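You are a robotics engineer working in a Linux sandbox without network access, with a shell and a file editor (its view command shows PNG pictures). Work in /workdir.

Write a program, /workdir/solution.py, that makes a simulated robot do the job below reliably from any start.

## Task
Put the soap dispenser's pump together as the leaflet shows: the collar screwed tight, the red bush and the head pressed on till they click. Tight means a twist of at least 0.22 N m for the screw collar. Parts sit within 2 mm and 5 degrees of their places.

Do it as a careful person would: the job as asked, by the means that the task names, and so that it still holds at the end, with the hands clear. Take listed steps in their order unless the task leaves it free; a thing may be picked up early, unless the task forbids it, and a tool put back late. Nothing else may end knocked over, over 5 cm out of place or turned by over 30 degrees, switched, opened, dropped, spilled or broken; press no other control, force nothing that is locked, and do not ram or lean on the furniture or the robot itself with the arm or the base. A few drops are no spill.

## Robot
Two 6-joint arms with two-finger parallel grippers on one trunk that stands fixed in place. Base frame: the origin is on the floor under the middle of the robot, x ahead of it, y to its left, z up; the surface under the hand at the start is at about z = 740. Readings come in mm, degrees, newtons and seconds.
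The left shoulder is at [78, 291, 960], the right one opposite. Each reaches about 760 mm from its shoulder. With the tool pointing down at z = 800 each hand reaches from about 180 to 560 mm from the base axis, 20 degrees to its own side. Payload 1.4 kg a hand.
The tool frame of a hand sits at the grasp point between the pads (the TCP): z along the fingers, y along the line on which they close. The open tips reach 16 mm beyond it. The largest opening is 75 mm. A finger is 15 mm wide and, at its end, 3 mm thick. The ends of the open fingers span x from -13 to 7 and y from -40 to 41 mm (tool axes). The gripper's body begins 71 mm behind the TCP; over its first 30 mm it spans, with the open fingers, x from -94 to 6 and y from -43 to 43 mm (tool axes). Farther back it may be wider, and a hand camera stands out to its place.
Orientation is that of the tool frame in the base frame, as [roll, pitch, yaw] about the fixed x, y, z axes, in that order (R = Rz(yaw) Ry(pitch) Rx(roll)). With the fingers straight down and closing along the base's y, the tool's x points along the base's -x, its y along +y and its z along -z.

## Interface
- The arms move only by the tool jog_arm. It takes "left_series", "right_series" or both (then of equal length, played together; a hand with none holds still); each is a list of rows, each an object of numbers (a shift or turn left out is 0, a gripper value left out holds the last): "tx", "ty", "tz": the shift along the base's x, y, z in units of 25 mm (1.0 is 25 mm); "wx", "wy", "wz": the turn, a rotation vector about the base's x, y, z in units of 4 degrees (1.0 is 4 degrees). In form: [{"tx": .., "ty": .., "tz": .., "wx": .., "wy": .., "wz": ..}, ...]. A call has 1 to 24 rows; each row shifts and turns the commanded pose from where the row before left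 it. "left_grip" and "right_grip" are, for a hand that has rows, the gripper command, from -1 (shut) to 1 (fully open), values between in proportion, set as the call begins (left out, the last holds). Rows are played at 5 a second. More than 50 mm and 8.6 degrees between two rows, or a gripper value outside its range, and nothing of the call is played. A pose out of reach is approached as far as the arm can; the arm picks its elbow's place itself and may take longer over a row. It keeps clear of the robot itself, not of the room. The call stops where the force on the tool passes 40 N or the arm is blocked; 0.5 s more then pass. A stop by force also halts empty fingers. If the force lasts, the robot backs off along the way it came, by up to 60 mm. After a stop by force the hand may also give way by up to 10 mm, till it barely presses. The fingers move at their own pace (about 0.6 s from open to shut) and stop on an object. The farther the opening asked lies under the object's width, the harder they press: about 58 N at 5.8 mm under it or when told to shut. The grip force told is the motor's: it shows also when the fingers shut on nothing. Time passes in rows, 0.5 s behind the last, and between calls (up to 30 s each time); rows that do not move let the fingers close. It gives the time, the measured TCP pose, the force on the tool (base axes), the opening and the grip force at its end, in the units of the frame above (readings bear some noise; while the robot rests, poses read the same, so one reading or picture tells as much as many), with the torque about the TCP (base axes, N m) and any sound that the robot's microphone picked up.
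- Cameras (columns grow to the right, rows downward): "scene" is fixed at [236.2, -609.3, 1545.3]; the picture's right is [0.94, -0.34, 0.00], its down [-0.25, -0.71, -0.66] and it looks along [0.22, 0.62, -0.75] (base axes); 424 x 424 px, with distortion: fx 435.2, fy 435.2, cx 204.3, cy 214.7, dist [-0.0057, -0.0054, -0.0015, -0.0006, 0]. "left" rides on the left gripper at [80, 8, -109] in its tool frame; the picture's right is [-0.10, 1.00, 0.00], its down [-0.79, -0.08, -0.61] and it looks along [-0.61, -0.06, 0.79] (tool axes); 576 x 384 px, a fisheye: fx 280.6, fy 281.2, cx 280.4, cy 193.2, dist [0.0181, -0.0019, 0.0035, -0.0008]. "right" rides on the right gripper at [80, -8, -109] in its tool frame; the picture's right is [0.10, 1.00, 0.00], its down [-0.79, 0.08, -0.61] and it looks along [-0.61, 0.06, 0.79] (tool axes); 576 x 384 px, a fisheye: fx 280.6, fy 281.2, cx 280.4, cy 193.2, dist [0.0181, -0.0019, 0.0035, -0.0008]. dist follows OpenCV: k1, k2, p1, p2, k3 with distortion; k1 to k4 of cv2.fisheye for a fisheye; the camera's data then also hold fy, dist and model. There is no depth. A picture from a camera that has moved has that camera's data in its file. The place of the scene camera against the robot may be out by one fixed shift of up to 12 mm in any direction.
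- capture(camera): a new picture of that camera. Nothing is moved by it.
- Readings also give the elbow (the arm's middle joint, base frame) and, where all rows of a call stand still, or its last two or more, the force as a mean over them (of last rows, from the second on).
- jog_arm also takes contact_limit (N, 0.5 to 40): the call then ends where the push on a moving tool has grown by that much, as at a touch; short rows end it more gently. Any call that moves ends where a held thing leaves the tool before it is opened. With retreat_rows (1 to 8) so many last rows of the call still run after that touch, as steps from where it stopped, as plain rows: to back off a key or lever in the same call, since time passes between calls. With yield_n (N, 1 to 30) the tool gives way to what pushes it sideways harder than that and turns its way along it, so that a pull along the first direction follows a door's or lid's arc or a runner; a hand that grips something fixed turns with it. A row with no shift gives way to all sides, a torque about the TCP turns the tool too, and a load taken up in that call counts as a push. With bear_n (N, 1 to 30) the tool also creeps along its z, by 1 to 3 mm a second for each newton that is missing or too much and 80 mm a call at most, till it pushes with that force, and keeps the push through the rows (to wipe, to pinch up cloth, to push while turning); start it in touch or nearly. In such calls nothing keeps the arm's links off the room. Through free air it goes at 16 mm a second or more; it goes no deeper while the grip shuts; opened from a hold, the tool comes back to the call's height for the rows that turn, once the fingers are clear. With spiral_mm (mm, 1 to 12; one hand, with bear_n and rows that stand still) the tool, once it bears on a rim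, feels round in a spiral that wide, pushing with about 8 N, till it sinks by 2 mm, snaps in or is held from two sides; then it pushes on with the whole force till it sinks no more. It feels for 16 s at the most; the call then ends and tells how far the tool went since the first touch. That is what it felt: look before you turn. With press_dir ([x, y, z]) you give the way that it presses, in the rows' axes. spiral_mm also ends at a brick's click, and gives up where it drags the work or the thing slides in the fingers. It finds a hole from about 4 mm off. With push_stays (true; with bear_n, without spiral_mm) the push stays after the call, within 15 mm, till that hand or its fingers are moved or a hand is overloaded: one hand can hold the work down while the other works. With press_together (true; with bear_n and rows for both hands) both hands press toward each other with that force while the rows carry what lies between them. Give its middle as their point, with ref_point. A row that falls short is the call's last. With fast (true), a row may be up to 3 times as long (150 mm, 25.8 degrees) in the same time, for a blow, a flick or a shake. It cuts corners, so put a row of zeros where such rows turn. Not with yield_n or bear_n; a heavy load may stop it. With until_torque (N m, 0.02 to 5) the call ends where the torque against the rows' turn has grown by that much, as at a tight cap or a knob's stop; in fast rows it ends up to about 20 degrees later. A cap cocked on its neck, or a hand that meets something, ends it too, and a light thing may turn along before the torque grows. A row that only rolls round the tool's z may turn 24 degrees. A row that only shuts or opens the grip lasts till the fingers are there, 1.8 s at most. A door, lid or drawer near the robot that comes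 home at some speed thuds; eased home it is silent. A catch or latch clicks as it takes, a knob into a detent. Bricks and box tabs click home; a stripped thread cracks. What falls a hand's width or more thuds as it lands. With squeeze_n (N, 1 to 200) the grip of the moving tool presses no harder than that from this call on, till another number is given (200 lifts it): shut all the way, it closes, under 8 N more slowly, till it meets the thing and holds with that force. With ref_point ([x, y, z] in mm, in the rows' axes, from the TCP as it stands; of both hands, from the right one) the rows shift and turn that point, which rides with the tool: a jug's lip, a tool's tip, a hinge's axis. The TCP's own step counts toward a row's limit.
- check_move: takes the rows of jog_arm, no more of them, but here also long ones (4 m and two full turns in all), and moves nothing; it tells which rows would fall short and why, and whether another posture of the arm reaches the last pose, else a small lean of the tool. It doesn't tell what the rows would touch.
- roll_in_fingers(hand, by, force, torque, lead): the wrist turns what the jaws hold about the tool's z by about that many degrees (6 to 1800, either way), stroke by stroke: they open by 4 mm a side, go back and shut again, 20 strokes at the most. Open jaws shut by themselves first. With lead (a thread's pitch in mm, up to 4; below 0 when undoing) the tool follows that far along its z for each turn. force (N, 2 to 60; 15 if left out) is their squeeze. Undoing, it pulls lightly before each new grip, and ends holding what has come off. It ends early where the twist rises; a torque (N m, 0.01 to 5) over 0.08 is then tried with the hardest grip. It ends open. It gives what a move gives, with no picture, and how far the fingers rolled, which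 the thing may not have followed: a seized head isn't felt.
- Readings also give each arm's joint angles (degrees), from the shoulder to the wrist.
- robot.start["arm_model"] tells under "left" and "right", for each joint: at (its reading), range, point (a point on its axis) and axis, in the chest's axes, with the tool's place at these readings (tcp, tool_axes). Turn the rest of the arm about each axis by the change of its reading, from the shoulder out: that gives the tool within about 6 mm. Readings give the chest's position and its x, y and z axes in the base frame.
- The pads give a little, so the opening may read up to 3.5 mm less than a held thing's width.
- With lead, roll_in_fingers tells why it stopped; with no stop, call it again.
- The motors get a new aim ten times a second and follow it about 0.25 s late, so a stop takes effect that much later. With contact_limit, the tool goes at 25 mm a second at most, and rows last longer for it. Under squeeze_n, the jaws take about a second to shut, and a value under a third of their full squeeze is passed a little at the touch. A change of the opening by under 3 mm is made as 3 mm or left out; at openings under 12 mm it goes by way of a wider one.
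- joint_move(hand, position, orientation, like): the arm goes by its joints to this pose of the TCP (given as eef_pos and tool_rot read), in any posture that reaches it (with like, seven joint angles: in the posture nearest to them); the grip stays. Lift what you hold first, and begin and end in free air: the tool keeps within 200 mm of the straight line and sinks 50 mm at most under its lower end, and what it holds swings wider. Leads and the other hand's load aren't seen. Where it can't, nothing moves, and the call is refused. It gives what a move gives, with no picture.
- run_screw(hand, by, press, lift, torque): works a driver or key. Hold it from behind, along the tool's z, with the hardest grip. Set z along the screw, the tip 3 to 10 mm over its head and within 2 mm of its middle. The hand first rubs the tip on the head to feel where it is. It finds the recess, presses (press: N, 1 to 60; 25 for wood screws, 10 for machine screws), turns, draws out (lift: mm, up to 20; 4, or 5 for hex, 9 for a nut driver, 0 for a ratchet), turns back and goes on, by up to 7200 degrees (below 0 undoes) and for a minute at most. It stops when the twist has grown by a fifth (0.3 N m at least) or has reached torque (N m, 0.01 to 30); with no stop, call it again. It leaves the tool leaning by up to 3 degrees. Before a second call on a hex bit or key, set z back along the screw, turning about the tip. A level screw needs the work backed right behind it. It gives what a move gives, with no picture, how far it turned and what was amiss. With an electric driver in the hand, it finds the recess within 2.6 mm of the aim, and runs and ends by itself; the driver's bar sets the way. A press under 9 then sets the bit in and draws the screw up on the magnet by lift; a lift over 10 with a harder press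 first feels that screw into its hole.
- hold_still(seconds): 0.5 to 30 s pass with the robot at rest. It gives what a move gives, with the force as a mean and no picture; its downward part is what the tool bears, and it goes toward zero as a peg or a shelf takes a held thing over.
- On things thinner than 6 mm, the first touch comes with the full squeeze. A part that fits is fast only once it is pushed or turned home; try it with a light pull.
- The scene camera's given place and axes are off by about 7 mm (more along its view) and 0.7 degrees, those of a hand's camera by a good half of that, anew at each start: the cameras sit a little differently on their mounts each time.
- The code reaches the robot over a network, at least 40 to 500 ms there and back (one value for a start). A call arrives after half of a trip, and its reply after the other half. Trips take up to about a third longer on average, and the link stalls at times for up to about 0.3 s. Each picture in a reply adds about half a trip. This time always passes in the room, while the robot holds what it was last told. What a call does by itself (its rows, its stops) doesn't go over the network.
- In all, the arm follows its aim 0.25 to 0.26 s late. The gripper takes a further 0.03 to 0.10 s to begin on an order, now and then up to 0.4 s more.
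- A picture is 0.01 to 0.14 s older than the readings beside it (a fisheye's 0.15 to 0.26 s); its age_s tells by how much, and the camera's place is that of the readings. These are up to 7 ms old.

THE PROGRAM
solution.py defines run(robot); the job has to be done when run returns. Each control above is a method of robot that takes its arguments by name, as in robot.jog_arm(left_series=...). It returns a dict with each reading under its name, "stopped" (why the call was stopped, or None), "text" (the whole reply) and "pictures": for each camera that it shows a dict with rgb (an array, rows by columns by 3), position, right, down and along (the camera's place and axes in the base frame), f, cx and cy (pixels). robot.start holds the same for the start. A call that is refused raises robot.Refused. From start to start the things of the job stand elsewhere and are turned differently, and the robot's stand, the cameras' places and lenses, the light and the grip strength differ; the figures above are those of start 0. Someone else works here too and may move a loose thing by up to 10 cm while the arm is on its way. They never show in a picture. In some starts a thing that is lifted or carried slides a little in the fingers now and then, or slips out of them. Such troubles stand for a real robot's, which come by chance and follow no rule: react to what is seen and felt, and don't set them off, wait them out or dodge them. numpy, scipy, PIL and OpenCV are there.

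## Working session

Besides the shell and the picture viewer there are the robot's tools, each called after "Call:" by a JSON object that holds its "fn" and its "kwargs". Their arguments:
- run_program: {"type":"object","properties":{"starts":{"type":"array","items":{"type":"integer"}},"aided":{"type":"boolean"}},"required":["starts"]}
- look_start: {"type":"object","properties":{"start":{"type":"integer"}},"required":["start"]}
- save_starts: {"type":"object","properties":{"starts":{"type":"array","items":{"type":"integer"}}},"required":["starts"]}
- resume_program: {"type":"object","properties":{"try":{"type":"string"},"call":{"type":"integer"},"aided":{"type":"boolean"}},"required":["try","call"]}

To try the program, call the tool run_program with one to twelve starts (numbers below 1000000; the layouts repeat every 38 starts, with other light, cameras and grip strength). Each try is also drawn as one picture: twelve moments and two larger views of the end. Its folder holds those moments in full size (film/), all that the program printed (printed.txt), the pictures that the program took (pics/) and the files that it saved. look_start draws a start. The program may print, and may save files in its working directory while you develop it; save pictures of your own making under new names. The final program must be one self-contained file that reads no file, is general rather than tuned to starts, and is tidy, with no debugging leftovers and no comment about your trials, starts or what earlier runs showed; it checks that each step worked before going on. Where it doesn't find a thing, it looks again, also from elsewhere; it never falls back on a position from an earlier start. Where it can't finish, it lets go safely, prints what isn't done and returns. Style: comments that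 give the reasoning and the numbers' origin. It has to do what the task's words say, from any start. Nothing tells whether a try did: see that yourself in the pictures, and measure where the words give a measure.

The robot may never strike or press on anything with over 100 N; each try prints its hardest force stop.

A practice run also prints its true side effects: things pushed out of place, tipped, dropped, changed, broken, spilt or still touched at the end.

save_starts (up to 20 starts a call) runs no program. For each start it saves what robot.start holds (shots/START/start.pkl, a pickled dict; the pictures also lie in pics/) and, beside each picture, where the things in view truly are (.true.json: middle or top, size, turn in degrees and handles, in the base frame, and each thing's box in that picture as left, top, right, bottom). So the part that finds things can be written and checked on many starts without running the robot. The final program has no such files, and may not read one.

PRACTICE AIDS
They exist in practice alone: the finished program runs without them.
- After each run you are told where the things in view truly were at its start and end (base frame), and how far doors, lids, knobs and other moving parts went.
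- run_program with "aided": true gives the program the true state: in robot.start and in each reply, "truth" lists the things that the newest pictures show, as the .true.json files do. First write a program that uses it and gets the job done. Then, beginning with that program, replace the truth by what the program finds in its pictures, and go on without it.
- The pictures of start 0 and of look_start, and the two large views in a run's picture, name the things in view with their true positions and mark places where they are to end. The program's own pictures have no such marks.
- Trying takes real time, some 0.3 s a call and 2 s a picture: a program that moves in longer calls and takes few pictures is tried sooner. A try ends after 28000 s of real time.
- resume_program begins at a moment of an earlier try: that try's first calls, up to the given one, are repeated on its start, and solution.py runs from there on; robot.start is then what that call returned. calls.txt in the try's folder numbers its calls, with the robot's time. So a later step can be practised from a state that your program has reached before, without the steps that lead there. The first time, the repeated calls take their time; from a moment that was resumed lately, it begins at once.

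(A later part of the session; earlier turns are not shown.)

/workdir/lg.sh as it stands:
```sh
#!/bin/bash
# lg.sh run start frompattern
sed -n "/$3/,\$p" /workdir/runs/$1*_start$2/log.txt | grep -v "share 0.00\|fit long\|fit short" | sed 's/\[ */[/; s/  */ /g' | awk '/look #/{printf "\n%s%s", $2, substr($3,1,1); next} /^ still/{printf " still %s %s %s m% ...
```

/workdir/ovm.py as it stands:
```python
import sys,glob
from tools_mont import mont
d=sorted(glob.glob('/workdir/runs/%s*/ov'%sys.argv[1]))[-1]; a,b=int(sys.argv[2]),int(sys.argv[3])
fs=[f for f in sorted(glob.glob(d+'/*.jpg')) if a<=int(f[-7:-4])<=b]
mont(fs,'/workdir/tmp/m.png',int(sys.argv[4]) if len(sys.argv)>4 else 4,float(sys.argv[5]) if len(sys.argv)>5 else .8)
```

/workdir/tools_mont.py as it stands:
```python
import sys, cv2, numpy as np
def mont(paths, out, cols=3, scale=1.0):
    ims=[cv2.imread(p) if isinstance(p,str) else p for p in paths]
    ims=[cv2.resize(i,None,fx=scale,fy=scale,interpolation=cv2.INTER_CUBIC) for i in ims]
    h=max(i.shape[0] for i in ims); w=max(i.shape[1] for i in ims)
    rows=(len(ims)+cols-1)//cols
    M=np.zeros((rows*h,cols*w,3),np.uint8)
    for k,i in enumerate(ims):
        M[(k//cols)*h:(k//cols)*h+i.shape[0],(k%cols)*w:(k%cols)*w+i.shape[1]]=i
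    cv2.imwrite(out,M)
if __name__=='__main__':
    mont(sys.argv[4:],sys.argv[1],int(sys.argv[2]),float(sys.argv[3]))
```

```bash
cd /workdir; ./lg.sh 065 378 "CHECKPOINT bush" 170 | sed '/CHECKPOINT collar/q' | grep -v "^ try\|still" | head -120; for d in runs/064_start35[2457] runs/065_start36[345]; do echo $d; sed -n '/CHECKPOINT head/,$p' $d/log.txt | grep "lined\|dipped\|   in \[\|press\|snap" | cut -c1-90; done
```

```text
CHECKPOINT bush call 331 real 652 cpu 130
#132r
#133r
 locate bush 2 0.96
#133r bush 143 0.97 s0.7;
 bush belief [588.81 -330.69 747.55] tilt 0.0 sd [0.9 0.83 0.45] truth [585.0, -327.0, 747.0] 0 [740.0, 755.0]
grasp bush right cost 3.6 opening 35 pitch 25
#134r bush 115 0.97 s1.5;
#135r bush 126 0.98 s1.0;
#136r bush 134 0.97 s0.9;
 at grip [-0.12 0.02 0.39 0.03 -0.04 0.03]
 shut 20.2 26.7
#137r bush 122 0.97 s2.0;
 in hand bush lean 25 tips 8.2 opening 20.2 [10.03 -0.01 22.83]
#138l bottle 204 0.99 s1.5; barrel 127 0.93 s3.1;
#140l bush 46 0.93 s4.9;
 in hand bush lean 25 tips 8.2 opening 20.2 [10.02 -0.01 22.83]
#142l bush 49 0.46 s2.5; piston 60 0.80 s1.5;
#144l bush 50 0.41 s2.9; piston 67 0.42 s3.3; piston* 68 0.94 s6.5; piston* 67 0.94 s2.4;
#146l bush 51 0.31 s2.7; piston 68 0.96 s1.4;
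 lined up 0.7 [-0.17 0.75 4.66] tilt 0.5
 dipped [-0.08 0.8 0.26] [-2.3 -2. 2.3]
 dipped [2.84 3.5 0.69] [-1.4 0. 2. ]
#148l bush 51 0.36 s3.2; piston 68 0.94 s2.1;
#150l bush 50 0.46 s3.6; piston 68 0.96 s1.5;
 lined up 0.6 [0.24 0.4 5.41] tilt 0.1
 dipped [0.92 1.09 0.17] [-4.3 -4. 1.2]
 dipped [3.25 3.07 0.62] [-1.5 -0.3 2.8]
#152l bush 50 0.28 s2.4; piston 65 0.97 s2.4;
#154l bush 51 0.34 s3.1; piston 66 0.97 s2.6;
#156l bush 51 0.34 s3.1; piston 65 0.96 s2.1;
 lined up 0.7 [0.34 0.41 4.63] tilt 0.4
 dipped [0.64 0.52 0.33] [-1.5 -1.4 1.8]
 dipped [1.46 1.05 0.66] [1.5 1.4 3. ]
 dipped [1.21 0.02 -5.21] [1.2 0.5 1.2]
 lower [4.3 1.84 5.71] [2.1 2.4 2.3]
 lower [1.96 1.63 6.13] [-0.5 -1. 1.7]
 lower [-1.27 -0.59 -0.79] [0.7 1.6 1.4]
 lower [-0.26 -0.41 2.23] [0. 0.2 0.7]
 lower [-0.15 0.07 0.61] [ 0.1 -1.7 0.6]
 in hand bush lean 25 tips 8.2 opening 20.2 [10.03 -0.01 22.81]
 swing bush 111 0.37 False [-0.88 -0.15 0.97 0.06 0.19 0.04] barrel 215 0.84 s7.4; barrel* 210 0.85 s6.0; barrel* 187 0.75 s1.6;
#158l bush 48 0.39 s3.4; barrel 119 0.51 s3.4; barrel* 129 0.64 s4.4; barrel* 123 0.78 s5.3;
TROUBLE ('bush',) the bush is not to be seen in the hand
 in hand bush lean 25 tips 8.2 opening 20.2 [10.03 -0.01 22.81]
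#160l bottle 207 0.96 s4.2; bottle* 204 0.98 s1.6; barrel 124 0.88 s2.4;
#162l bush 49 0.84 s5.0;
 in hand bush lean 25 tips 8.2 opening 20.2 [10.03 -0.01 22.81]
#164l bush 49 0.80 s5.0; piston 68 0.14 s1.0; piston* 65 0.20 s3.6; piston* 70 0.36 s5.1;
TROUBLE ('bush',) the piston is not to be seen in its place
 in hand bush lean 25 tips 8.2 opening 20.2 [10.03 -0.01 22.81]
#166l bottle 216 0.95 s1.4; barrel 127 0.81 s2.3;
#168l bush 47 0.94 s5.0;
 in hand bush lean 25 tips 8.2 opening 20.2 [10.03 -0.01 22.82]
#170l bush 49 0.79 s5.0; piston 66 0.18 s1.2; piston* 65 0.12 s2.0; piston* 68 0.53 s6.2;
TROUBLE ('bush',) the piston is not to be seen in its place
 landing 24 tilt 1 drop 0
 landing 24 tilt 1 drop 0
 down [369.65 -209.65 740.93] tilt 0 [-4.7 -0.8 8.6]
#173l bottle 210 0.93 s0.9; piston 67 0.95 s5.1; piston* 67 0.97 s4.7; piston* 69 0.96 s3.5;
#174r bottle 325 1.05 s0.8;
 seated piston [True, None] [ 0.32 0.45 131.33] tilt 7.9
SEATED piston False
 piston belief [350.09 -1.26 906.43] tilt 7.9 sd [1.11 1.83 0.67] truth [344.0, -2.0, 904.0] 9 [869.0, 938.0]
 bottle belief [353.2 1.42 812.92] tilt 0.2 sd [0.87 0.82 0.25] truth [346.0, 2.0, 811.0] 0 [740.0, 882.0]
grasp barrel right cost 5.7 opening 45.5 pitch 15
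#175r barrel 198 0.95 s3.7; bottle 364 0.89 s1.4;
#176r barrel 216 0.95 s2.8; bottle 369 0.85 s1.7;
#177r barrel 228 0.96 s2.3;
 at grip [0.14 0.58 0.65 0.14 -0.07 -2.47]
 shut 32.0 8.3
#178l bottle 188 0.94 s1.7; piston 33 0.93 s3.7;
#179r bottle 318 0.85 s1.1; piston 85 0.92 s2.8;
 seated piston [True, True] [ 0.26 -0.45 128.42] tilt 5.1
SEATED piston True
 piston belief [351.29 -2.37 903.5 ] tilt 5.1 sd [1. 0.8 0.67] truth [344.0, -1.0, 904.0] 7 [869.0, 938.0]
 bottle belief [352.91 0.47 812.71] tilt 0.2 sd [0.86 0.8 0.25] truth [346.0, 2.0, 811.0] 0 [740.0, 882.0]
#180r bottle 148 1.08 s0.9;
#181r
 locate bush 2 0.95
#181r bush 145 0.99 s1.3;
 bush belief [371.97 -209.29 747.73] tilt 0.0 sd [0.78 0.71 0.45] truth [366.0, -206.0, 747.0] 0 [740.0, 755.0]
grasp bush right cost 1.8 opening 35 pitch 15
#182r bush 116 0.97 s0.7; bottle 316 1.02 s0.8;
#183r bush 128 0.98 s1.0; bottle 296 0.99 s0.8;
#184r bush 138 0.98 s1.4;
 at grip [-0.44 -0.1 -0.4 -0.05 0.23 -0.79]
 shut 20.2 27.3
#185r bush 126 0.95 s0.7;
 in hand bush lean 15 tips 7.3 opening 20.2 [6.18 0.03 22.96]
#186l bottle 198 0.97 s1.1; barrel 124 0.93 s2.7;
#188l bush 45 0.82 s1.7;
 in hand bush lean 16 tips 7.0 opening 20.2 [6.35 0.03 22.6 ]
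#190l bush 45 0.81 s1.1; piston 66 0.96 s2.5;
#192l bush 44 0.78 s1.6; piston 67 0.95 s1.7;
 lined up 0.6 [0.58 0.62 5.71] tilt 0.4
 dipped [0.28 0.12 -4.56] [-2.8 -2.8 -0.9]
 lower [0.1 -1.75 -3.44] [1.8 3. 1.3]
 lower [1.23 -0.73 -0.97] [0.9 1.4 0.2]
 lower [1.88 0.64 1.63] [1.3 0.5 1.3]
 in hand bush lean 16 tips 7.1 opening 20.2 [6.2 0.08 22.73]
#194l bush 30 0.57 s1.6; barrel 123 0.88 s2.1;
#196l bush 33 0.61 s2.0; barrel 118 0.92 s2.5;
 lined up 0.6 [0.47 0.46 5.41] tilt 0.1
 dipped [0.5 -0.08 -2.89] [-4.1 -3.7 -1.3]
 in [0.5 -0.08 -0.89] [-4.1 -3.7 -1.3]
#197l bush 30 0.62 s2.6;
 press 4 [-2.9 -2.41 1.48] [353.22 -1.16 894.74] [-0.14 0.18 0.06 -0.02 -0.24 -0.01]
 press 8 [0.86 1.66 7.41] [353. -1.39 894.09] [-0.13 0.19 0.19 -0.13 -0.24 -0. ]
 ! 507 jog_arm None | heard: snap
 press 12 [0.31 1.04 9.91] [353.07 -1.38 892.59] [-0.07 0.32 0.32 -0.33 -0.21 -0.08]
#198l bottle 198 0.97 s1.8; bush 57 0.83 s0.6;
#199r bottle 298 0.85 s0.9; bush 70 0.95 s2.3;
 seated bush [True, True] [ -0.02 -0.18 152.86] tilt 0.6
SEATED bush True
 bush belief [353.08 -0.63 902.03] tilt 0.6 sd [0.9 0.72 0.44] truth [346.0, 1.0, 900.0] 0 [892.0, 907.0]
 bottle belief [352.91 -0.1 812.67] tilt 0.2 sd [0.82 0.74 0.23] truth [346.0, 2.0, 811.0] 0 [740.0, 882.0]
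CHECKPOINT collar call 513 real 957 cpu 167
runs/064_start352
   lined up 0.6 [-0.02 -0.74  5.16] tilt 0.7
   dipped [-0.43 -0.05 -3.32] [-1.6  2.  -1. ]
   in [-0.43 -0.05 -0.32] [-1.6  2.  -1. ]
   press 4 [ 1.98 -1.95  2.64] [327.19 -38.66 928.68] [-0.07  0.23  0.62  0.5  -0.01  0.05
   press 8 [-0.65  0.57  3.75] [327.9  -39.1  927.04] [-0.06  0.66  0.36  0.55 -0.13  0.06
   press 12 [ 1.36 -0.6   7.96] [327.65 -38.52 925.04] [-0.12  0.78  0.59  0.35 -0.29  0.0
   ! 592 jog_arm None | heard: snap
   press 16 [ 1.5  -1.21 12.26] [327.78 -38.67 923.48] [-0.18  0.94  0.7   0.16 -0.44 -0.0
runs/064_start354
   lined up 0.4 [-0.31 -0.12  6.27] tilt 0.7
   dipped [-1.12  0.73 -1.24] [-0.8  0.5  1.6]
   dipped [-0.24 -0.2  -6.02] [-0.5 -0.2  0.2]
   in [-0.24 -0.2  -3.02] [-0.5 -0.2  0.2]
   press 4 [-0.33  0.17  1.64] [346.39  -0.31 928.25] [ 0.1   0.41  0.45 -0.15  0.19  0.06
   press 8 [ 0.05 -0.74  5.63] [346.97  -0.92 927.17] [ 0.03  0.61  0.39 -0.29  0.1  -0.02
   ! 623 jog_arm None | heard: snap
   press 12 [ 1.08 -1.22 10.08] [347.16  -1.24 925.73] [-0.05  0.63  0.68 -0.65  0.16 -0.1
runs/064_start355
   lined up 1.2 [ 0.4  -0.15  5.8 ] tilt 1.1
   dipped [ 0.66 -0.26 -0.82] [-1.7  1.4 -0.1]
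   dipped [ 0.66 -0.03 -4.15] [ 3.  -0.6  1.1]
   in [ 0.66 -0.03 -1.15] [ 3.  -0.6  1.1]
   press 4 [-2.04  1.8   0.2 ] [413.58  30.56 928.46] [0.09 0.27 0.6  0.2  0.14 0.08]
   press 8 [ 1.8  -1.68  6.44] [415.11  29.36 926.3 ] [ 0.01  0.4   0.95 -0.64  0.2   0.11
   ! 637 jog_arm None | heard: snap
   press 12 [-1.31  0.47  7.36] [414.68  29.06 924.2 ] [ 0.01  0.62  1.04 -0.73  0.35  0.0
runs/064_start357
   lined up 0.6 [ 0.11 -0.16  5.44] tilt 0.4
   dipped [-0.21  0.33 -3.67] [-1.1  0.9 -0.4]
   in [-0.21  0.33 -0.67] [-1.1  0.9 -0.4]
   press 4 [ 0.97 -0.8   1.88] [351.3    9.73 928.76] [-0.02  0.63  0.33  0.16 -0.01 -0.01
   press 8 [ 1.04 -1.05  5.68] [352.07   9.3  927.65] [-0.04  0.67  0.56 -0.33 -0.15  0.03
   press 12 [-0.65  0.2   7.52] [351.66   9.82 925.98] [ 0.02  0.92  0.52 -0.11 -0.14  0.1
   ! 538 jog_arm None | heard: snap
   press 16 [ 0.72 -0.98 12.59] [352.24   9.63 924.67] [-0.1   0.99  0.73 -0.53 -0.22  0.0
runs/065_start363
   lined up 0.9 [ 0.54 -0.21  5.29] tilt 1.0
   dipped [ 0.53 -0.16  0.77] [0.3 0.1 0.9]
   dipped [ 0.94  0.17 -2.68] [ 0.8 -1.3  1.6]
   in [0.94 0.17 0.32] [ 0.8 -1.3  1.6]
   press 4 [-0.27 -0.17  1.44] [347.78   0.68 930.49] [-0.03  0.25  0.64  0.59 -0.07  0.08
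   press 8 [ 0.57 -0.86  3.95] [349.15  -0.16 928.85] [-0.08  0.56  0.62  0.16 -0.17  0.11
   press 12 [-0.39  0.07  6.9 ] [349.23  -0.23 927.68] [-0.09  0.65  0.76 -0.03 -0.17  0.1
   ! 681 jog_arm None | heard: snap
   press 16 [0.43 0.29 9.99] [348.9    0.69 926.02] [-0.21  0.71  1.   -0.1  -0.33  0.13]
runs/065_start364
   lined up 0.6 [-0.3   0.17  4.69] tilt 0.4
   dipped [-0.63  0.75 -4.6 ] [-0.9  1.7 -0.9]
   in [-0.63  0.75 -1.6 ] [-0.9  1.7 -0.9]
   press 4 [ 1.41 -0.74  1.67] [351.86   0.01 929.2 ] [-0.06  0.45  0.25  0.18 -0.1   0.1 
   press 8 [ 1.38 -1.04  4.75] [352.93  -0.06 927.57] [ 0.    0.63  0.38 -0.22 -0.28  0.18
   press 12 [-0.74  0.32  7.29] [352.74   0.58 926.6 ] [ 0.08  0.73  0.41 -0.09 -0.37  0.2
   ! 562 jog_arm None | heard: snap
   press 16 [ 0.16 -0.15 10.93] [352.83   1.43 925.3 ] [-0.02  0.82  0.53 -0.17 -0.57  0.2
runs/065_start365
   lined up 0.7 [-0.11 -0.02  4.56] tilt 1.2
   dipped [-0.17  0.08  0.08] [ 0.5 -1.3  2.1]
   dipped [ 0.78  0.11 -5.65] [-0.4  0.8  0.7]
   in [ 0.78  0.11 -2.65] [-0.4  0.8  0.7]
   press 4 [ 1.77 -1.89  2.74] [361.44   3.26 927.85] [-0.02  0.34  0.54 -0.38 -0.02 -0.02
   press 8 [ 1.46 -1.28  6.24] [361.7    2.59 926.79] [-0.12  0.36  0.75 -0.72 -0.01 -0.02
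   press 12 [-2.27  1.98  6.72] [360.8    3.54 925.74] [-0.09  0.78  0.3  -0.    0.02  0.0
   ! 640 jog_arm None | heard: snap
   press 16 [ 0.17  0.2  12.33] [361.09   2.09 924.36] [-0.19  1.04  0.21 -0.27  0.23 -0.0
```

```bash
cd /workdir; python3 ovm.py 065_start378 232 243 4 0.75
```

```text
(no output)
```

View /workdir/tmp/m.png

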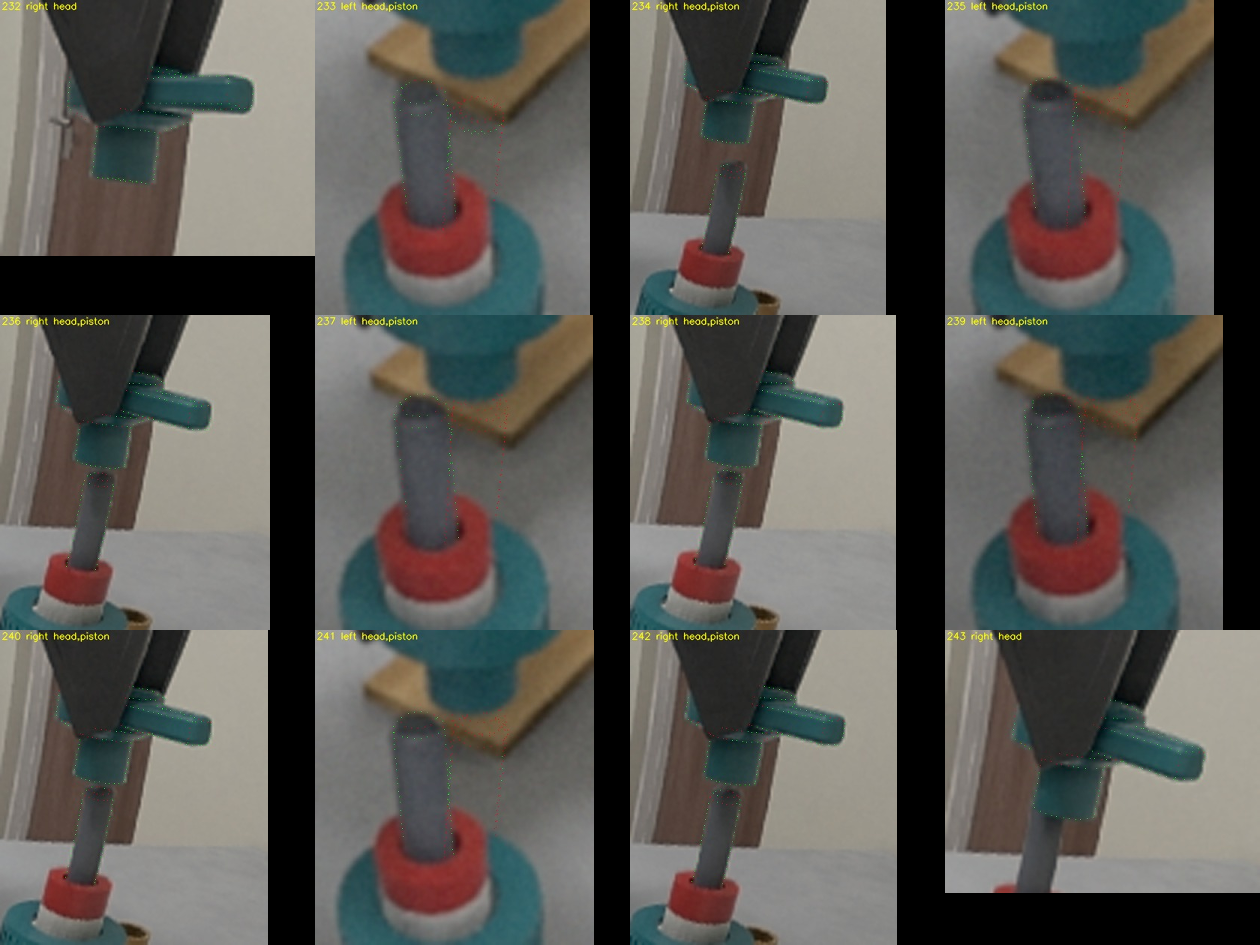

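```bash
cd /workdir; sed -n '/look #229/,/look #244/p' runs/065_start378/log.txt | cut -c1-150; python3 ovm.py 065_start378 228 231 4 0.75
```

```text
   look #229 left call 659
      fit head 153 share 0.72 surprise 1.3 [ 1.27  0.78 -0.34  0.66 -0.28 -0.49]
      fit head* 152 share 0.74 surprise 1.0 [ 1.38  0.84 -0.4   0.66 -0.32 -0.61]
      fit head* 154 share 0.69 surprise 3.1 [ 7.52  4.38 -6.68 -0.48  2.15  6.45]
      swing head 146 0.74 False [ 1.76  1.18 -0.86  0.71 -0.08  0.01]
   in hand head lean 25 tips 12.6 opening 30.8 [10.16  0.05 27.7 ]
   look #230 right call 662
      fit bottle 37 share 1.07 surprise 0.7 [-0.4   0.82  0.33  0.15  0.    0.04]
      fit barrel 37 share 0.86 surprise 2.1 [ 1.56  1.94 -0.73  0.3  -0.02  0.08]
      fit collar 119 share 0.97 surprise 1.8 [-1.63  0.98  0.7   0.14  0.65 -2.68]
   look #231 left call 664
      still head 154 share 0.74 was 0.72 moved 0.47
   look #232 right call 665
      fit head 153 share 0.87 surprise 2.9 [-1.15  1.27  0.46 -1.82 -0.48  0.6 ]
   in hand head lean 26 tips 12.7 opening 30.8 [10.32 -0.01 27.64]
   look #233 left call 667
      still head 156 share 0.76 was 0.72 moved 0.34
      fit piston 63 share 0.16 surprise 4.9 [-0.77  1.63 -2.24 -1.    0.53 -4.99]
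      fit piston* 61 share 0.21 surprise 4.0 [-1.02  0.38 -3.32 -1.48  0.56 -3.12]
      fit piston* 68 share 0.85 surprise 4.6 [2.47 0.42 1.31 1.89 6.02 0.87]
   look #234 right call 668
      fit head 143 share 0.86 surprise 1.5 [-0.76  0.9   0.06  0.94  0.67  0.13]
      fit piston 55 share 0.83 surprise 4.0 [-0.35 -0.97  1.18  0.77 -0.74  6.1 ]
   look #235 left call 676
      still head 155 share 0.73 was 0.72 moved 0.24
      fit piston 59 share 0.07 surprise 2.5 [-0.23  0.23 -1.34 -0.55  0.34 -0.69]
      fit piston* 61 share 0.11 surprise 2.0 [-0.12 -0.15 -1.56 -0.98  0.17 -0.41]
      fit piston* 68 share 0.76 surprise 4.5 [ 2.92  1.14 -1.19  4.66  4.34  0.63]
   look #236 right call 677
      fit head 140 share 0.88 surprise 1.7 [-1.45  0.88  0.51  0.64  0.87  0.08]
      fit piston 54 share 0.89 surprise 3.1 [ 1.52 -0.5   0.6   0.08 -0.38  1.1 ]
   look #237 left call 683
      still head 154 share 0.77 was 0.72 moved 0.33
      fit piston 59 share 0.16 surprise 2.9 [-1.92  0.25 -0.99 -0.44  0.54 -0.44]
      fit piston* 61 share 0.09 surprise 3.5 [-1.64  0.21 -1.91 -1.39  1.01 -0.44]
      fit piston* 65 share 0.72 surprise 4.5 [ 1.28 -0.4  -2.1   3.4   5.65  0.52]
   look #238 right call 684
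      fit head 140 share 0.85 surprise 1.9 [-1.02  1.23  0.37  0.55  0.75  0.01]
      fit piston 54 share 0.96 surprise 2.7 [-0.19 -0.06  0.93  0.23 -0.09  0.86]
   lined up 0.7 [0.12 0.49 3.93] tilt 0.4
   dipped [ 0.61 -0.05 -0.24] [-1.8  2.   0.3]
   dipped [ 3.06 -1.52 -0.39] [ 1.4 -1.4  1.3]
   look #239 left call 688
      still head 155 share 0.72 was 0.72 moved 0.48
      fit piston 60 share 0.14 surprise 3.1 [-1.29  0.24 -1.38 -0.57  0.66 -0.21]
      fit piston* 60 share 0.11 surprise 2.8 [-1.26  0.12 -1.9  -0.97  0.65 -0.23]
      fit piston* 70 share 0.75 surprise 5.1 [3.97 0.49 0.01 2.09 5.28 0.68]
   look #240 right call 689
      fit head 144 share 0.90 surprise 1.1 [-1.33  0.93 -0.1   0.38  0.8   0.  ]
      fit piston 53 share 0.86 surprise 2.0 [ 0.36 -0.19  0.53  0.07 -0.12  0.38]
   look #241 left call 691
      still head 155 share 0.75 was 0.72 moved 0.32
      fit piston 60 share 0.18 surprise 2.2 [-1.57  0.19 -0.47 -0.36  0.36 -0.37]
      fit piston* 67 share 0.18 surprise 3.9 [-1.13  0.37 -1.86 -1.64  0.64 -0.35]
      fit piston* 64 share 0.93 surprise 5.9 [ 6.02  4.66 -4.16 11.37 -0.25  0.82]
   look #242 right call 692
      fit head 145 share 0.84 surprise 1.9 [-0.86  1.09 -0.03  0.47  0.52  0.07]
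      fit piston 52 share 0.87 surprise 1.2 [ 0.5  -0.24  0.15 -0.08 -0.49  0.08]
   lined up 0.6 [0.43 0.12 4.31] tilt 0.6
   dipped [ 0.9  -0.28 -0.54] [-2.6  2.5  1.9]
   dipped [ 2.05 -1.58 -4.23] [ 1.4 -1.2  1.9]
   in [ 2.05 -1.58 -1.23] [ 1.4 -1.2  1.9]
   look #243 right call 695
      fit head 141 share 0.89 surprise 2.0 [-0.54  1.02  0.19  0.53  0.4   0.04]
   press 4 [ 1.18 -1.82  3.02] [347.27  -7.87 927.75] [ 0.02  0.45  0.56  0.5   0.04 -0.06]
   press 8 [ 0.33 -0.71  5.55] [346.42  -8.04 926.75] [ 0.    0.5   0.7   0.4   0.25 -0.02]
   press 12 [-0.39  0.08  9.18] [346.88  -8.41 925.93] [-0.07  0.54  0.85  0.1   0.04 -0.1 ]
   press 16 [-0.51 -0.13 12.59] [346.99  -7.12 925.21] [-0.2   0.67  0.76  0.42 -0.29 -0.01]
   press 20 [-0.48 -0.73 17.03] [346.63  -6.21 924.44] [-0.15  0.73  0.8   0.56 -0.4   0.01]
   press 25 [-0.95 -0.77 20.84] [345.59  -4.43 922.08] [-0.22  1.    0.81  0.94 -0.58  0.08]
   press 30 [ 0.1  -2.75 24.5 ] [344.9   -3.13 917.72] [-0.14  1.49  0.97  0.99 -0.63  0.32]
   look #244 right call 707
```

```bash
cd /workdir; for s in 375 376; do echo "=== $s"; ./lg.sh 065 $s "CHECKPOINT tube" 150 | sed '/CHECKPOINT ball/q' | grep -v "^ try\|still\|^#[0-9]*[lr]$" | head -62; done
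```

```text
=== 375

CHECKPOINT tube call 138 real 397 cpu 91
 locate tube 2 0.90
#58r tube 141 0.95 s1.9;
 tube belief [463.78 -350.54 790.55] tilt 0.4 sd [1.55 1.25 1.25] truth [463.0, -348.0, 789.0] 0 [754.0, 824.0]
grasp tube right cost 6.0 opening 30 pitch 15
#59r tube 98 0.97 s1.4;
#60r tube 102 0.91 s1.9;
#61r tube 107 0.92 s2.3;
 at grip [-0.65 -0.38 0.07 -0.09 0.6 0.07]
 shut 15.1 14.0
#62r tube 152 0.92 s2.6;
 in hand tube lean 15 tips 64.7 opening 15.0 [20.17 0.78 78.62]
#63l bottle 97 0.96 s1.0; barrel 136 0.98 s1.5;
#65l tube 118 0.98 s2.3;
 in hand tube lean 14 tips 64.6 opening 15.0 [19.49 0.84 78.67]
#67l tube 114 0.96 s1.8; barrel 134 0.99 s2.6;
#69l tube 114 0.96 s2.0; barrel 136 0.96 s1.7;
 lined up 0.6 [0.72 0.08 4.79] tilt 0.5
 dipped [-0.07 -0.83 -4.42] [-0.4 0.4 2. ]
 lower [1.05 -0.83 -1.95] [2.5 3. 1.8]
 lower [0.67 -1.2 -1.53] [2.3 3. 0.2]
 lower [-0.14 -1. -1.19] [2.6 2.7 1. ]
 lower [-0.44 -1.46 -2.61] [3.3 1.5 0.4]
 in hand tube lean 14 tips 64.5 opening 15.0 [19.68 0.79 78.52]
#71l tube 42 0.88 s3.2; barrel 131 0.95 s2.8;
#73l tube 34 0.92 s3.0; barrel 130 0.94 s3.1;
 lined up 0.6 [1.11 0.8 3.98] tilt 0.6
 dipped [-1.28 -1.23 -2.71] [-3.2 -4.4 -0.5]
 in [-1.28 -1.23 -0.71] [-3.2 -4.4 -0.5]
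#74l tube 16 0.74 s1.2;
#75l bottle 112 0.96 s2.1;
#76r bottle 338 0.81 s1.1; tube 82 0.74 s2.9; tube* 82 0.74 s2.9; tube* 63 0.69 s3.2;
 seated tube [False, True] [-0.19 -0.58 92.66] tilt 2.3
#77l barrel 188 0.95 s3.5; bottle 115 1.01 s1.4;
 peer tube 0.49 25.159954 35.54782 49.14702
SEATED tube False
 tube belief [361.15 -9.16 868.43] tilt 0.1 sd [1.13 1.11 0.56] truth [357.0, -6.0, 859.0] 5 [823.0, 894.0]
 bottle belief [360.83 -8.96 811.77] tilt 0.1 sd [1. 0.9 0.25] truth [359.0, -7.0, 811.0] 0 [740.0, 882.0]
#78l bottle 117 0.98 s0.9; tube 126 0.93 s1.2;
#79r bottle 179 0.94 s1.1; tube 27 0.29 s0.9; tube* 27 0.24 s0.9; tube* 25 0.32 s2.2;
 seated tube [True, False] [ 0.08 -0.29 94.71] tilt 0.2
#80l barrel 230 0.94 s1.6; bottle 123 0.93 s0.9;
 peer tube 0.49 24.858744 35.66404 47.28853
SEATED tube False
 tube belief [361.2 -9.22 870.5 ] tilt 0.1 sd [1.13 1.11 0.56] truth [357.0, -6.0, 859.0] 5 [823.0, 894.0]
 bottle belief [360.83 -8.95 811.78] tilt 0.1 sd [1. 0.9 0.25] truth [359.0, -7.0, 811.0] 0 [740.0, 882.0]
grasp barrel right cost 5.5 opening 45.5 pitch 15
#81r barrel 178 0.93 s2.2; bottle 359 0.78 s0.4;
#82r barrel 197 0.88 s1.7; bottle 366 0.82 s0.7;
#83r barrel 204 0.96 s1.7;
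 at grip [0.48 0.45 0.5 -0. 0.38 -0.24]
 shut 32.8 15.2
#84l bottle 180 0.99 s1.8; tube 27 0.24 s1.4; tube* 31 0.18 s1.8; tube* 26 0.25 s1.5;
#85r bottle 327 0.76 s1.1; tube 78 0.66 s2.3; tube* 77 0.66 s2.1; tube* 73 0.43 s3.0;
 seated tube [False, True] [-0.29 -1.22 93.57] tilt 2.0
#86l barrel 194 0.95 s2.8; bottle 119 0.99 s2.3;
 peer tube 0.51 27.186674 34.15694 49.057693
SEATED tube False
 tube belief [360.8 -8.56 869.28] tilt 0.1 sd [1.12 1.11 0.55] truth [356.0, -5.0, 859.0] 5 [823.0, 894.0]
 bottle belief [360.84 -8.88 811.71] tilt 0.1 sd [1. 0.89 0.23] truth [359.0, -7.0, 811.0] 0 [740.0, 882.0]
grasp tube right cost 6.0 opening 30 pitch 25
=== 376

CHECKPOINT tube call 154 real 418 cpu 88
#59r bottle 29 1.16 s0.7;
 locate tube 2 0.92
#60r tube 134 0.96 s1.4;
 tube belief [498.54 -300.95 789.51] tilt 0.9 sd [1.54 1.18 1.27] truth [505.0, -298.0, 789.0] 0 [754.0, 824.0]
grasp tube right cost 6.0 opening 30 pitch 25
#61r tube 95 0.99 s1.0;
#62r tube 102 0.98 s1.0;
#63r tube 106 0.98 s1.8;
 at grip [0.62 -0.29 0.26 0.17 0.77 1.1 ]
 shut 15.2 12.3
#64r tube 164 0.97 s1.3;
 in hand tube lean 25 tips 64.6 opening 15.2 [31.02 0.46 75.23]
#65l bottle 95 0.94 s0.8; barrel 137 0.97 s2.1;
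#67l tube 119 0.98 s0.6;
 in hand tube lean 25 tips 64.7 opening 15.2 [30.96 0.47 75.4 ]
#69l tube 117 0.99 s2.3; barrel 135 0.96 s2.5;
#71l tube 117 0.97 s1.9; barrel 133 0.94 s2.4;
 lined up 0.6 [0.54 0.96 4.39] tilt 0.8
 dipped [-0.79 -0.49 -4.7 ] [-1.9 -0.9 -0.7]
 lower [-0.23 -0.81 -1.78] [3.1 2.2 0. ]
 lower [0.38 -0.57 -0.54] [1.8 1.9 1.6]
 lower [-0.06 -1.11 0.17] [0.9 1.3 1.7]
 lower [-0.2 -1.24 1.2 ] [0.4 0.6 1. ]
 lower [-1.17 -0.81 -1.06] [1.3 1.9 0.6]
 in hand tube lean 25 tips 64.8 opening 15.2 [30.7 0.4 75.54]
#73l tube 36 0.83 s1.2; barrel 127 0.96 s2.7;
#75l tube 31 0.77 s0.8; barrel 127 0.94 s3.1;
 lined up 0.6 [1.52 1.26 5.48] tilt 0.2
 dipped [-0.32 -0.58 -2.49] [-1.6 -1.3 0.6]
 in [-0.32 -0.58 -0.49] [-1.6 -1.3 0.6]
#76l tube 8 0.75 s0.4;
#77l bottle 97 0.98 s2.8;
#78r bottle 255 0.87 s1.7; tube 95 0.35 s3.7; tube* 93 0.34 s3.6; tube* 47 0.50 s4.0;
 seated tube [False, False] [ 0.59 0.64 95.8 ] tilt 0.1
#79l barrel 205 0.95 s1.7; bottle 127 0.89 s0.6;
 peer tube 0.50 36.732506 45.59121 60.15261
SEATED tube False
 tube belief [350.3 2.14 872.36] tilt 0.1 sd [1.14 1.09 0.58] truth [355.0, 6.0, 859.0] 6 [823.0, 894.0]
 bottle belief [349.64 1.74 812.56] tilt 0.1 sd [0.92 0.97 0.3 ] truth [357.0, 4.0, 811.0] 0 [740.0, 882.0]
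#80l bottle 127 0.89 s0.4; tube 128 0.88 s1.4;
#81r bottle 147 1.02 s0.9;
 seated tube [True, None] [ 0.06 0.23 96.64] tilt 0.4
#82l barrel 206 0.95 s1.5; bottle 130 0.87 s0.4;
 peer tube 0.52 33.627 42.005325 56.362602
SEATED tube False
 tube belief [350.37 2.15 873.15] tilt 0.2 sd [1.14 1.09 0.58] truth [355.0, 6.0, 859.0] 6 [823.0, 894.0]
 bottle belief [349.66 1.69 812.51] tilt 0.2 sd [0.92 0.97 0.29] truth [357.0, 4.0, 811.0] 0 [740.0, 882.0]
grasp barrel left cost 5.3 opening 45.5 pitch 15
#83l barrel 186 0.95 s1.3; bottle 355 0.89 s0.9;
#84l barrel 197 0.89 s1.0; bottle 362 0.89 s1.1;
#85l barrel 214 0.93 s1.1;
 at grip [0.29 -0.27 0.61 -0.04 0.16 1.16]
 shut 31.7 11.3
#86l bottle 327 0.86 s1.0; tube 75 0.55 s4.9; tube* 76 0.58 s4.6; tube* 59 0.64 s3.2;
#87r bottle 188 1.02 s0.7; tube 25 0.77 s3.6;
 seated tube [False, True] [ 0.03 -0.05 91.19] tilt 0.5
#88l barrel 191 0.94 s0.9; bottle 133 0.82 s0.5;
 peer tube 0.50 32.696754 42.325073 65.41346
SEATED tube False
 tube belief [350.7 2.24 867.68] tilt 0.2 sd [1.13 1.08 0.57] truth [355.0, 6.0, 859.0] 6 [823.0, 894.0]
```

```bash
cd /workdir; for s in 375 376; do echo "=== $s"; ./lg.sh 065 $s "CHECKPOINT tube" 150 | sed '/CHECKPOINT ball/q' | grep -v "^ try\|still\|^#[0-9]*[lr]$" | tail -n +62 | grep -v "^#\|bottle belief" | head -42; done; echo; grep -c "SEATED tube False" runs/05[0129]*/log.txt runs/06*/log.txt | grep -v ":0"
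```

```text
=== 375
grasp tube right cost 6.0 opening 30 pitch 25
TROUBLE ('tube',) the tube is not where it was
 seated tube [False, False] [-0.11 0.27 95.8 ] tilt 0.1
 peer tube 0.51 33.828995 37.595573 47.750423
SEATED tube False
 tube belief [360.72 -8.38 871.62] tilt 0.1 sd [1.12 1.11 0.55] truth [356.0, -5.0, 859.0] 5 [823.0, 894.0]
grasp barrel left cost 6.1 opening 45.5 pitch 25
 at grip [0.29 0.58 -0.45 1.66 0.1 2.73]
 shut 32.3 7.4
 seated tube [False, False] [ 0.53 -0.72 95.8 ] tilt 0.1
 peer tube 0.52 6.808662 4.1045694 39.00889
SEATED tube True
 tube belief [361.24 -8.71 799.81] tilt 0.1 sd [1.12 1.11 0.54] truth [359.0, -8.0, 799.0] 0 [764.0, 834.0]
CHECKPOINT ball call 237 real 544 cpu 114
=== 376
 tube belief [350.7 2.24 867.68] tilt 0.2 sd [1.13 1.08 0.57] truth [355.0, 6.0, 859.0] 6 [823.0, 894.0]
grasp tube left cost 5.3 opening 30 pitch 15
TROUBLE ('tube',) the tube is not where it was
 seated tube [False, True] [ 0.48 0.22 91.02] tilt 1.0
 peer tube 0.49 34.746986 45.34445 66.57059
SEATED tube False
 tube belief [350.76 2.25 867.47] tilt 0.2 sd [1.13 1.08 0.57] truth [355.0, 6.0, 859.0] 6 [823.0, 894.0]
grasp barrel right cost 5.6 opening 45.5 pitch 15
 at grip [0.87 0.01 -0.19 -0.08 0.37 -1.46]
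 shut 32.7 14.0
 seated tube [False, False] [ 2.24 2.74 95.8 ] tilt 0.2
 peer tube 0.58 8.399231 7.1527553 52.89258
SEATED tube True
 tube belief [350.29 1.81 800.33] tilt 0.2 sd [1.13 1.07 0.56] truth [356.0, 3.0, 799.0] 0 [764.0, 834.0]
CHECKPOINT ball call 264 real 572 cpu 110

runs/059_start234/log.txt:4
runs/065_start375/log.txt:4
runs/065_start376/log.txt:4
```

```bash
cd /workdir; for s in 065_start376 064_start359; do echo "=== $s"; ./lg.sh ${s%_*} ${s#*start} "CHECKPOINT bush" 150 | sed '/CHECKPOINT collar/q' | grep -v "^ try\|still\|^#[0-9]*[lr]$\|bottle belief" | awk '/SEATED bush/{n++} n<2' | head -64; done
```

```text
=== 065_start376

CHECKPOINT bush call 394 real 741 cpu 134
#151l bottle 165 0.91 s1.3;
#152r bottle 293 0.87 s0.8;
 seated bush [False, False] [ 0.07 -0.58 153.27] tilt 0.2
SEATED bush False
#153l bottle 186 0.97 s1.5;
#154l bottle 86 1.06 s0.9;
#155l bottle 161 0.88 s0.8;
#156l bottle 174 0.98 s1.7;
#157l bottle 242 0.93 s1.3;
#158l bottle 212 0.95 s0.9;
#159r bottle 197 1.01 s0.7;
#160r bottle 35 1.10 s0.4;
#161r bottle 154 0.99 s0.8;
#162r bottle 135 1.01 s1.0;
#163r bottle 256 0.94 s1.0;
#164r bottle 225 0.91 s0.6;
 search bush 0.49 [589.68 337.75 759.76] 68.0
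#165l bottle 191 0.99 s1.2;
#166l bottle 16 1.18 s0.3;
#167l bottle 165 0.97 s0.7;
#168l bottle 105 0.99 s1.4;
#169l bottle 244 0.94 s1.1;
#170l bottle 216 0.91 s0.8;
#171r bottle 199 0.98 s0.4;
#173r bottle 162 1.01 s1.0;
#174r bottle 47 1.06 s0.3;
#175r bottle 248 0.93 s0.9;
#176r bottle 245 0.91 s0.6;
 search bush 0.59 [588.95 338.34 760.01] 71.0
#177l bottle 187 0.97 s1.2;
#178l bottle 130 1.04 s0.9;
#179l bottle 144 0.85 s1.0;
#180l bottle 207 0.95 s1.1;
#181l bottle 242 0.93 s0.8;
#182l bottle 221 0.93 s0.7;
#183r bottle 194 0.99 s0.6;
#184r bottle 68 1.09 s0.3;
#185r bottle 114 0.92 s0.9;
#186r bottle 182 1.04 s1.0;
#187r bottle 255 0.95 s1.1;
#188r bottle 232 0.92 s0.8;
 search bush 0.46 [578.75 333.04 770.54] 143.0
#189l bottle 188 0.98 s1.0;
#190l bottle 59 1.13 s0.6;
#191l bottle 162 0.96 s1.1;
#192l bottle 170 0.96 s1.1;
#193l bottle 245 0.94 s1.0;
#194l bottle 209 0.93 s0.7;
#195r bottle 198 1.01 s0.4;
#196r bottle 11 1.07 s0.5;
#197r bottle 164 1.00 s1.2;
#198r bottle 102 1.04 s1.1;
#199r bottle 259 0.95 s0.9;
#200r bottle 232 0.95 s0.5;
 search bush 0.59 [589.44 339.38 760.3 ] 72.0
#201l bottle 190 1.00 s1.0;
#203l bottle 165 0.98 s0.8;
#204l bottle 49 0.87 s0.3;
#205l bottle 236 0.90 s0.8;
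#206l bottle 223 0.90 s0.9;
#207r bottle 198 1.01 s0.7;
#209r bottle 168 1.03 s1.2;
=== 064_start359

CHECKPOINT bush call 362 real 798 cpu 134
 locate bush 2 0.93
#139l bush 144 0.97 s1.7;
 bush belief [577.04 94.58 747.21] tilt 0.0 sd [0.87 0.9 0.44] truth [577.0, 89.0, 747.0] 0 [740.0, 755.0]
grasp bush left cost 3.7 opening 35 pitch 25
#140l bush 113 0.93 s1.9;
#141l bush 122 0.90 s1.5;
#142l bush 133 0.96 s1.6;
 at grip [0.25 0.27 0.56 0.1 0.53 0.29]
 shut 20.2 26.2
#143l bush 118 0.87 s2.1;
 in hand bush lean 25 tips 4.9 opening 20.2 [4.85 0.03 21.61]
#144r bottle 42 0.96 s0.6; barrel 124 0.95 s2.3;
#146r bush 39 0.74 s2.9;
 in hand bush lean 26 tips 4.2 opening 20.2 [5.59 0.03 20.42]
#148r bush 37 0.70 s1.5; piston 67 0.96 s1.9;
#150r bush 39 0.60 s0.9; piston 67 0.94 s1.1;
 lined up 0.6 [-0.41 -0.14 5.96] tilt 0.4
 dipped [-0.7 0.29 -5.64] [-1. 1.4 0.3]
 lower [-1.6 0.25 -2.73] [ 2.5 -2.1 0.9]
 lower [-0.92 0.79 0.07] [ 1.1 -2.6 0.8]
 lower [-0.58 0.1 1.82] [ 0.6 -0.4 1.4]
 in hand bush lean 26 tips 4.0 opening 20.2 [5.8 0.04 20.22]
#152r bush 31 0.65 s1.1; barrel 125 0.87 s0.5;
#154r bush 32 0.62 s1.1; barrel 121 0.91 s0.7;
 lined up 0.6 [0.66 -0.66 4.36] tilt 0.5
 lower [-0.88 0.07 -2.06] [ 2.1 -2.1 0.6]
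 in [-0.88 0.07 0.9 ] [ 2.1 -2.1 0.6]
#155r bush 28 0.46 s0.6;
 press 4 [-1.5 1.02 1.84] [355.07 -1.46 897.14] [-0.09 0.04 0.31 -0.34 -0.12 0.1 ]
 press 8 [-0.89 0.89 6.34] [355.12 -1.52 896.41] [-0.13 0.2 0.24 -0.25 -0.14 0.08]
 press 12 [-0.1 0.07 10.44] [354.62 -0.95 895.39] [-0.16 0.33 0.23 -0.11 -0.12 0.15]
 press 16 [-0.34 -0.03 13.55] [353.6 0.11 894.2 ] [-0.08 0.31 0.44 -0.03 -0.15 0.18]
 press 20 [-1.09 0.81 17.23] [353.24 1.19 893.67] [-0.18 0.54 0.16 0.49 -0.25 0.47]
 press 25 [-0.56 0.1 21.92] [351.4 3.31 890.79] [-0.28 0.56 0.67 0.41 -0.53 0.46]
 press 30 [0.44 -0.73 24.78] [350.32 4.29 886.06] [-0.38 1.15 0.79 0.41 -0.71 0.59]
#156r bottle 46 1.00 s2.4; bush 60 0.97 s0.7;
#157l bottle 153 0.71 s2.4; bottle* 153 0.75 s1.2; bottle* 180 0.82 s1.9; bush 85 0.93 s2.4;
 seated bush [True, True] [ 0.26 0.2 153.69] tilt 0.3
SEATED bush False
 bush belief [356.2 -0.8 902.96] tilt 0.3 sd [1.09 1.01 0.48] truth [354.0, -4.0, 901.0] 0 [893.0, 908.0]
#158l bottle 172 0.78 s1.8; bush 83 0.92 s1.4;
#159r bottle 56 0.96 s1.7; bush 76 0.74 s1.9; bush* 76 0.74 s1.7; bush* 77 0.74 s0.5;
 seated bush [True, True] [ -0.31 0.73 153.57] tilt 0.5
```

```bash
cd /workdir; ./lg.sh 065 376 "CHECKPOINT bush" 150 | sed '/CHECKPOINT collar/q' | grep "search\|locate\|TROUBLE\|grasp\|SEATED" | head -20; grep -h "search bush" runs/*_start34/log.txt runs/*_start110/log.txt | head -5; echo ==== 363; sed -n '/CHECKPOINT bush/,/CHECKPOINT collar/p' runs/065_start363/log.txt | grep -v "try\|bottle" | cut -c1-110 | awk '/TROUBLE/{n++} n<2' | tail -62
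```

```text
SEATED bush False
 search bush 0.49 [589.68 337.75 759.76] 68.0
 search bush 0.59 [588.95 338.34 760.01] 71.0
 search bush 0.46 [578.75 333.04 770.54] 143.0
 search bush 0.59 [589.44 339.38 760.3 ] 72.0
 search bush 0.54 [587.55 341.88 760.01] 71.0
TROUBLE ('bush',) the bush is not to be found
SEATED bush False
 search bush 0.54 [589.58 339.57 769.01] 123.0
 search bush 0.53 [581.8 341.37 767.38] 179.0
 search bush 0.46 [586.41 334.71 758.27] 57.0
 search bush 0.61 [580.17 339.71 751.99] 0.0
 locate bush 2 0.57
 locate bush 2 0.66
grasp bush left cost 7.5 opening 35 pitch 15
SEATED bush True
   search bush 0.57 [589.1  344.28 760.27] 73.0
   search bush 0.62 [581.33 340.48 752.32] 3.0
==== 363
   look #137 right call 347
      fit long 160 share 0.98 surprise 2.9 [-1.04 -1.07  0.3  -0.22 -0.07 -0.09]
      fit short 15 share 0.99 surprise 1.7 [-0.61 -0.34  0.24  0.02 -0.02  0.05]
   locate bush 2 0.95
   look #137 right call 347
      fit bush 136 share 0.99 surprise 1.3 [ 1.64 -0.43 -1.29  0.1   0.31 -0.12]
      bush    belief [628.95  -2.33 747.22] tilt 0.0 sd [1.06 0.73 0.42] truth [632.0, -2.0, 747.0] 0 [740.0, 
grasp bush right cost 5.6 opening 35 pitch 45
   look #138 right call 350
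      fit bush 100 share 0.93 surprise 1.4 [ 2.    1.72 -0.94 -0.01  0.26  0.03]
      fit long 106 share 0.99 surprise 2.9 [ 1.04 -0.18  0.49 -0.13 -0.21 -0.14]
      fit short 491 share 0.94 surprise 3.9 [-1.39  0.38 -0.11  0.01  0.12  0.04]
   look #139 right call 352
      fit bush 113 share 0.89 surprise 1.0 [ 0.34  0.59 -0.59  0.14  0.06 -0.06]
      fit long 84 share 0.96 surprise 2.1 [ 0.56 -0.13 -0.17  0.01 -0.03 -0.09]
      fit short 433 share 0.97 surprise 2.5 [-0.58 -0.04  0.27  0.13  0.14 -0.05]
   look #140 right call 354
      fit bush 118 share 0.73 surprise 2.5 [ 0.1   0.21 -0.81 -0.95  2.    0.17]
      fit bush* 119 share 0.69 surprise 2.4 [ 0.09  0.21 -0.79 -0.92  1.93  0.15]
      fit bush* 117 share 0.74 surprise 2.7 [ 0.63  0.3  -1.05 -1.13  2.12  0.22]
   at grip [ 0.27 -0.62  0.32 -0.7   0.37 -0.91]
   shut 20.2 30.3
   look #141 right call 358
      fit bush 106 share 0.50 surprise 1.3 [ 0.84  0.64  0.12 -0.02  0.07  0.  ]
      fit bush* 107 share 0.51 surprise 1.2 [ 0.95  0.71  0.09 -0.09  0.06  0.  ]
      fit bush* 106 share 0.75 surprise 2.7 [ 7.78  3.42 -3.22 -4.92  7.87  3.45]
   in hand bush lean 54 tips 4.5 opening 20.2 [ 5.16  0.06 25.93]
   look #142 left call 360
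      fit barrel 156 share 0.95 surprise 3.1 [-0.45 -1.13  0.71 -0.05  0.32 -0.26]
   look #143 right call 362
      still bush 105 share 0.78 was 0.75 moved 0.93
      fit bush 104 share 0.81 surprise 3.0 [-2.89 -0.64  0.97  0.72  0.79 -4.58]
   look #144 left call 363
      fit bush 47 share 0.57 surprise 3.7 [-0.15  0.74  1.8   3.23 -0.    0.46]
   in hand bush lean 54 tips 4.0 opening 20.2 [ 5.08  0.44 25.02]
   look #145 right call 365
      still bush 105 share 0.78 was 0.81 moved 0.14
      fit piston 86 share 0.96 surprise 0.7 [-0.06  0.34 -0.05 -0.14 -0.04  0.04]
   look #146 left call 366
      fit bush 76 share 0.25 surprise 6.2 [-4.17 -0.   -2.54 -0.11 -1.29  0.91]
      fit bush* 45 share 0.78 surprise 5.3 [-5.51 -3.35  1.2   1.85 -6.45  1.08]
      fit bush* 50 share 0.79 surprise 2.2 [-5.52 -2.61  1.25  5.64 -7.88 -0.03]
      fit piston 82 share 0.96 surprise 2.0 [ 0.22 -0.2  -0.17 -0.24  0.32  0.33]
TROUBLE ('bush',) the bush is not to be seen in the hand
   look #147 right call 370
      still bush 106 share 0.78 was 0.81 moved 0.18
   in hand bush lean 54 tips 4.0 opening 20.2 [ 5.08  0.44 25.02]
   look #148 left call 371
      fit barrel 157 share 0.94 surprise 2.9 [-0.94 -0.68  0.18 -0.03  0.5  -0.05]
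   look #149 right call 373
      still bush 106 share 0.78 was 0.81 moved 0.14
   look #150 left call 374
      fit bush 40 share 0.64 surprise 4.1 [0.13 1.22 1.94 3.3  0.26 0.33]
   in hand bush lean 54 tips 4.0 opening 20.2 [ 5.08  0.44 25.02]
   look #151 right call 376
      still bush 106 share 0.73 was 0.81 moved 0.13
      fit piston 88 share 0.97 surprise 1.1 [-0.69 -0.67  0.13 -0.21  0.41 -0.03]
   look #152 left call 377
      fit bush 78 share 0.24 surprise 6.7 [-5.31  0.26 -1.79 -0.46 -1.74  1.18]
      fit bush* 64 share 0.32 surprise 5.5 [-5.99 -2.83 -3.05 -0.14 -3.27  0.91]
      fit bush* 52 share 0.79 surprise 2.1 [-5.19 -3.05  1.29  4.3  -8.04 -0.  ]
      fit piston 82 share 0.97 surprise 1.2 [ 0.01  0.09  0.28 -0.18  0.22  0.14]grep: runs/*_start34/log.txt: No such file or directory
```

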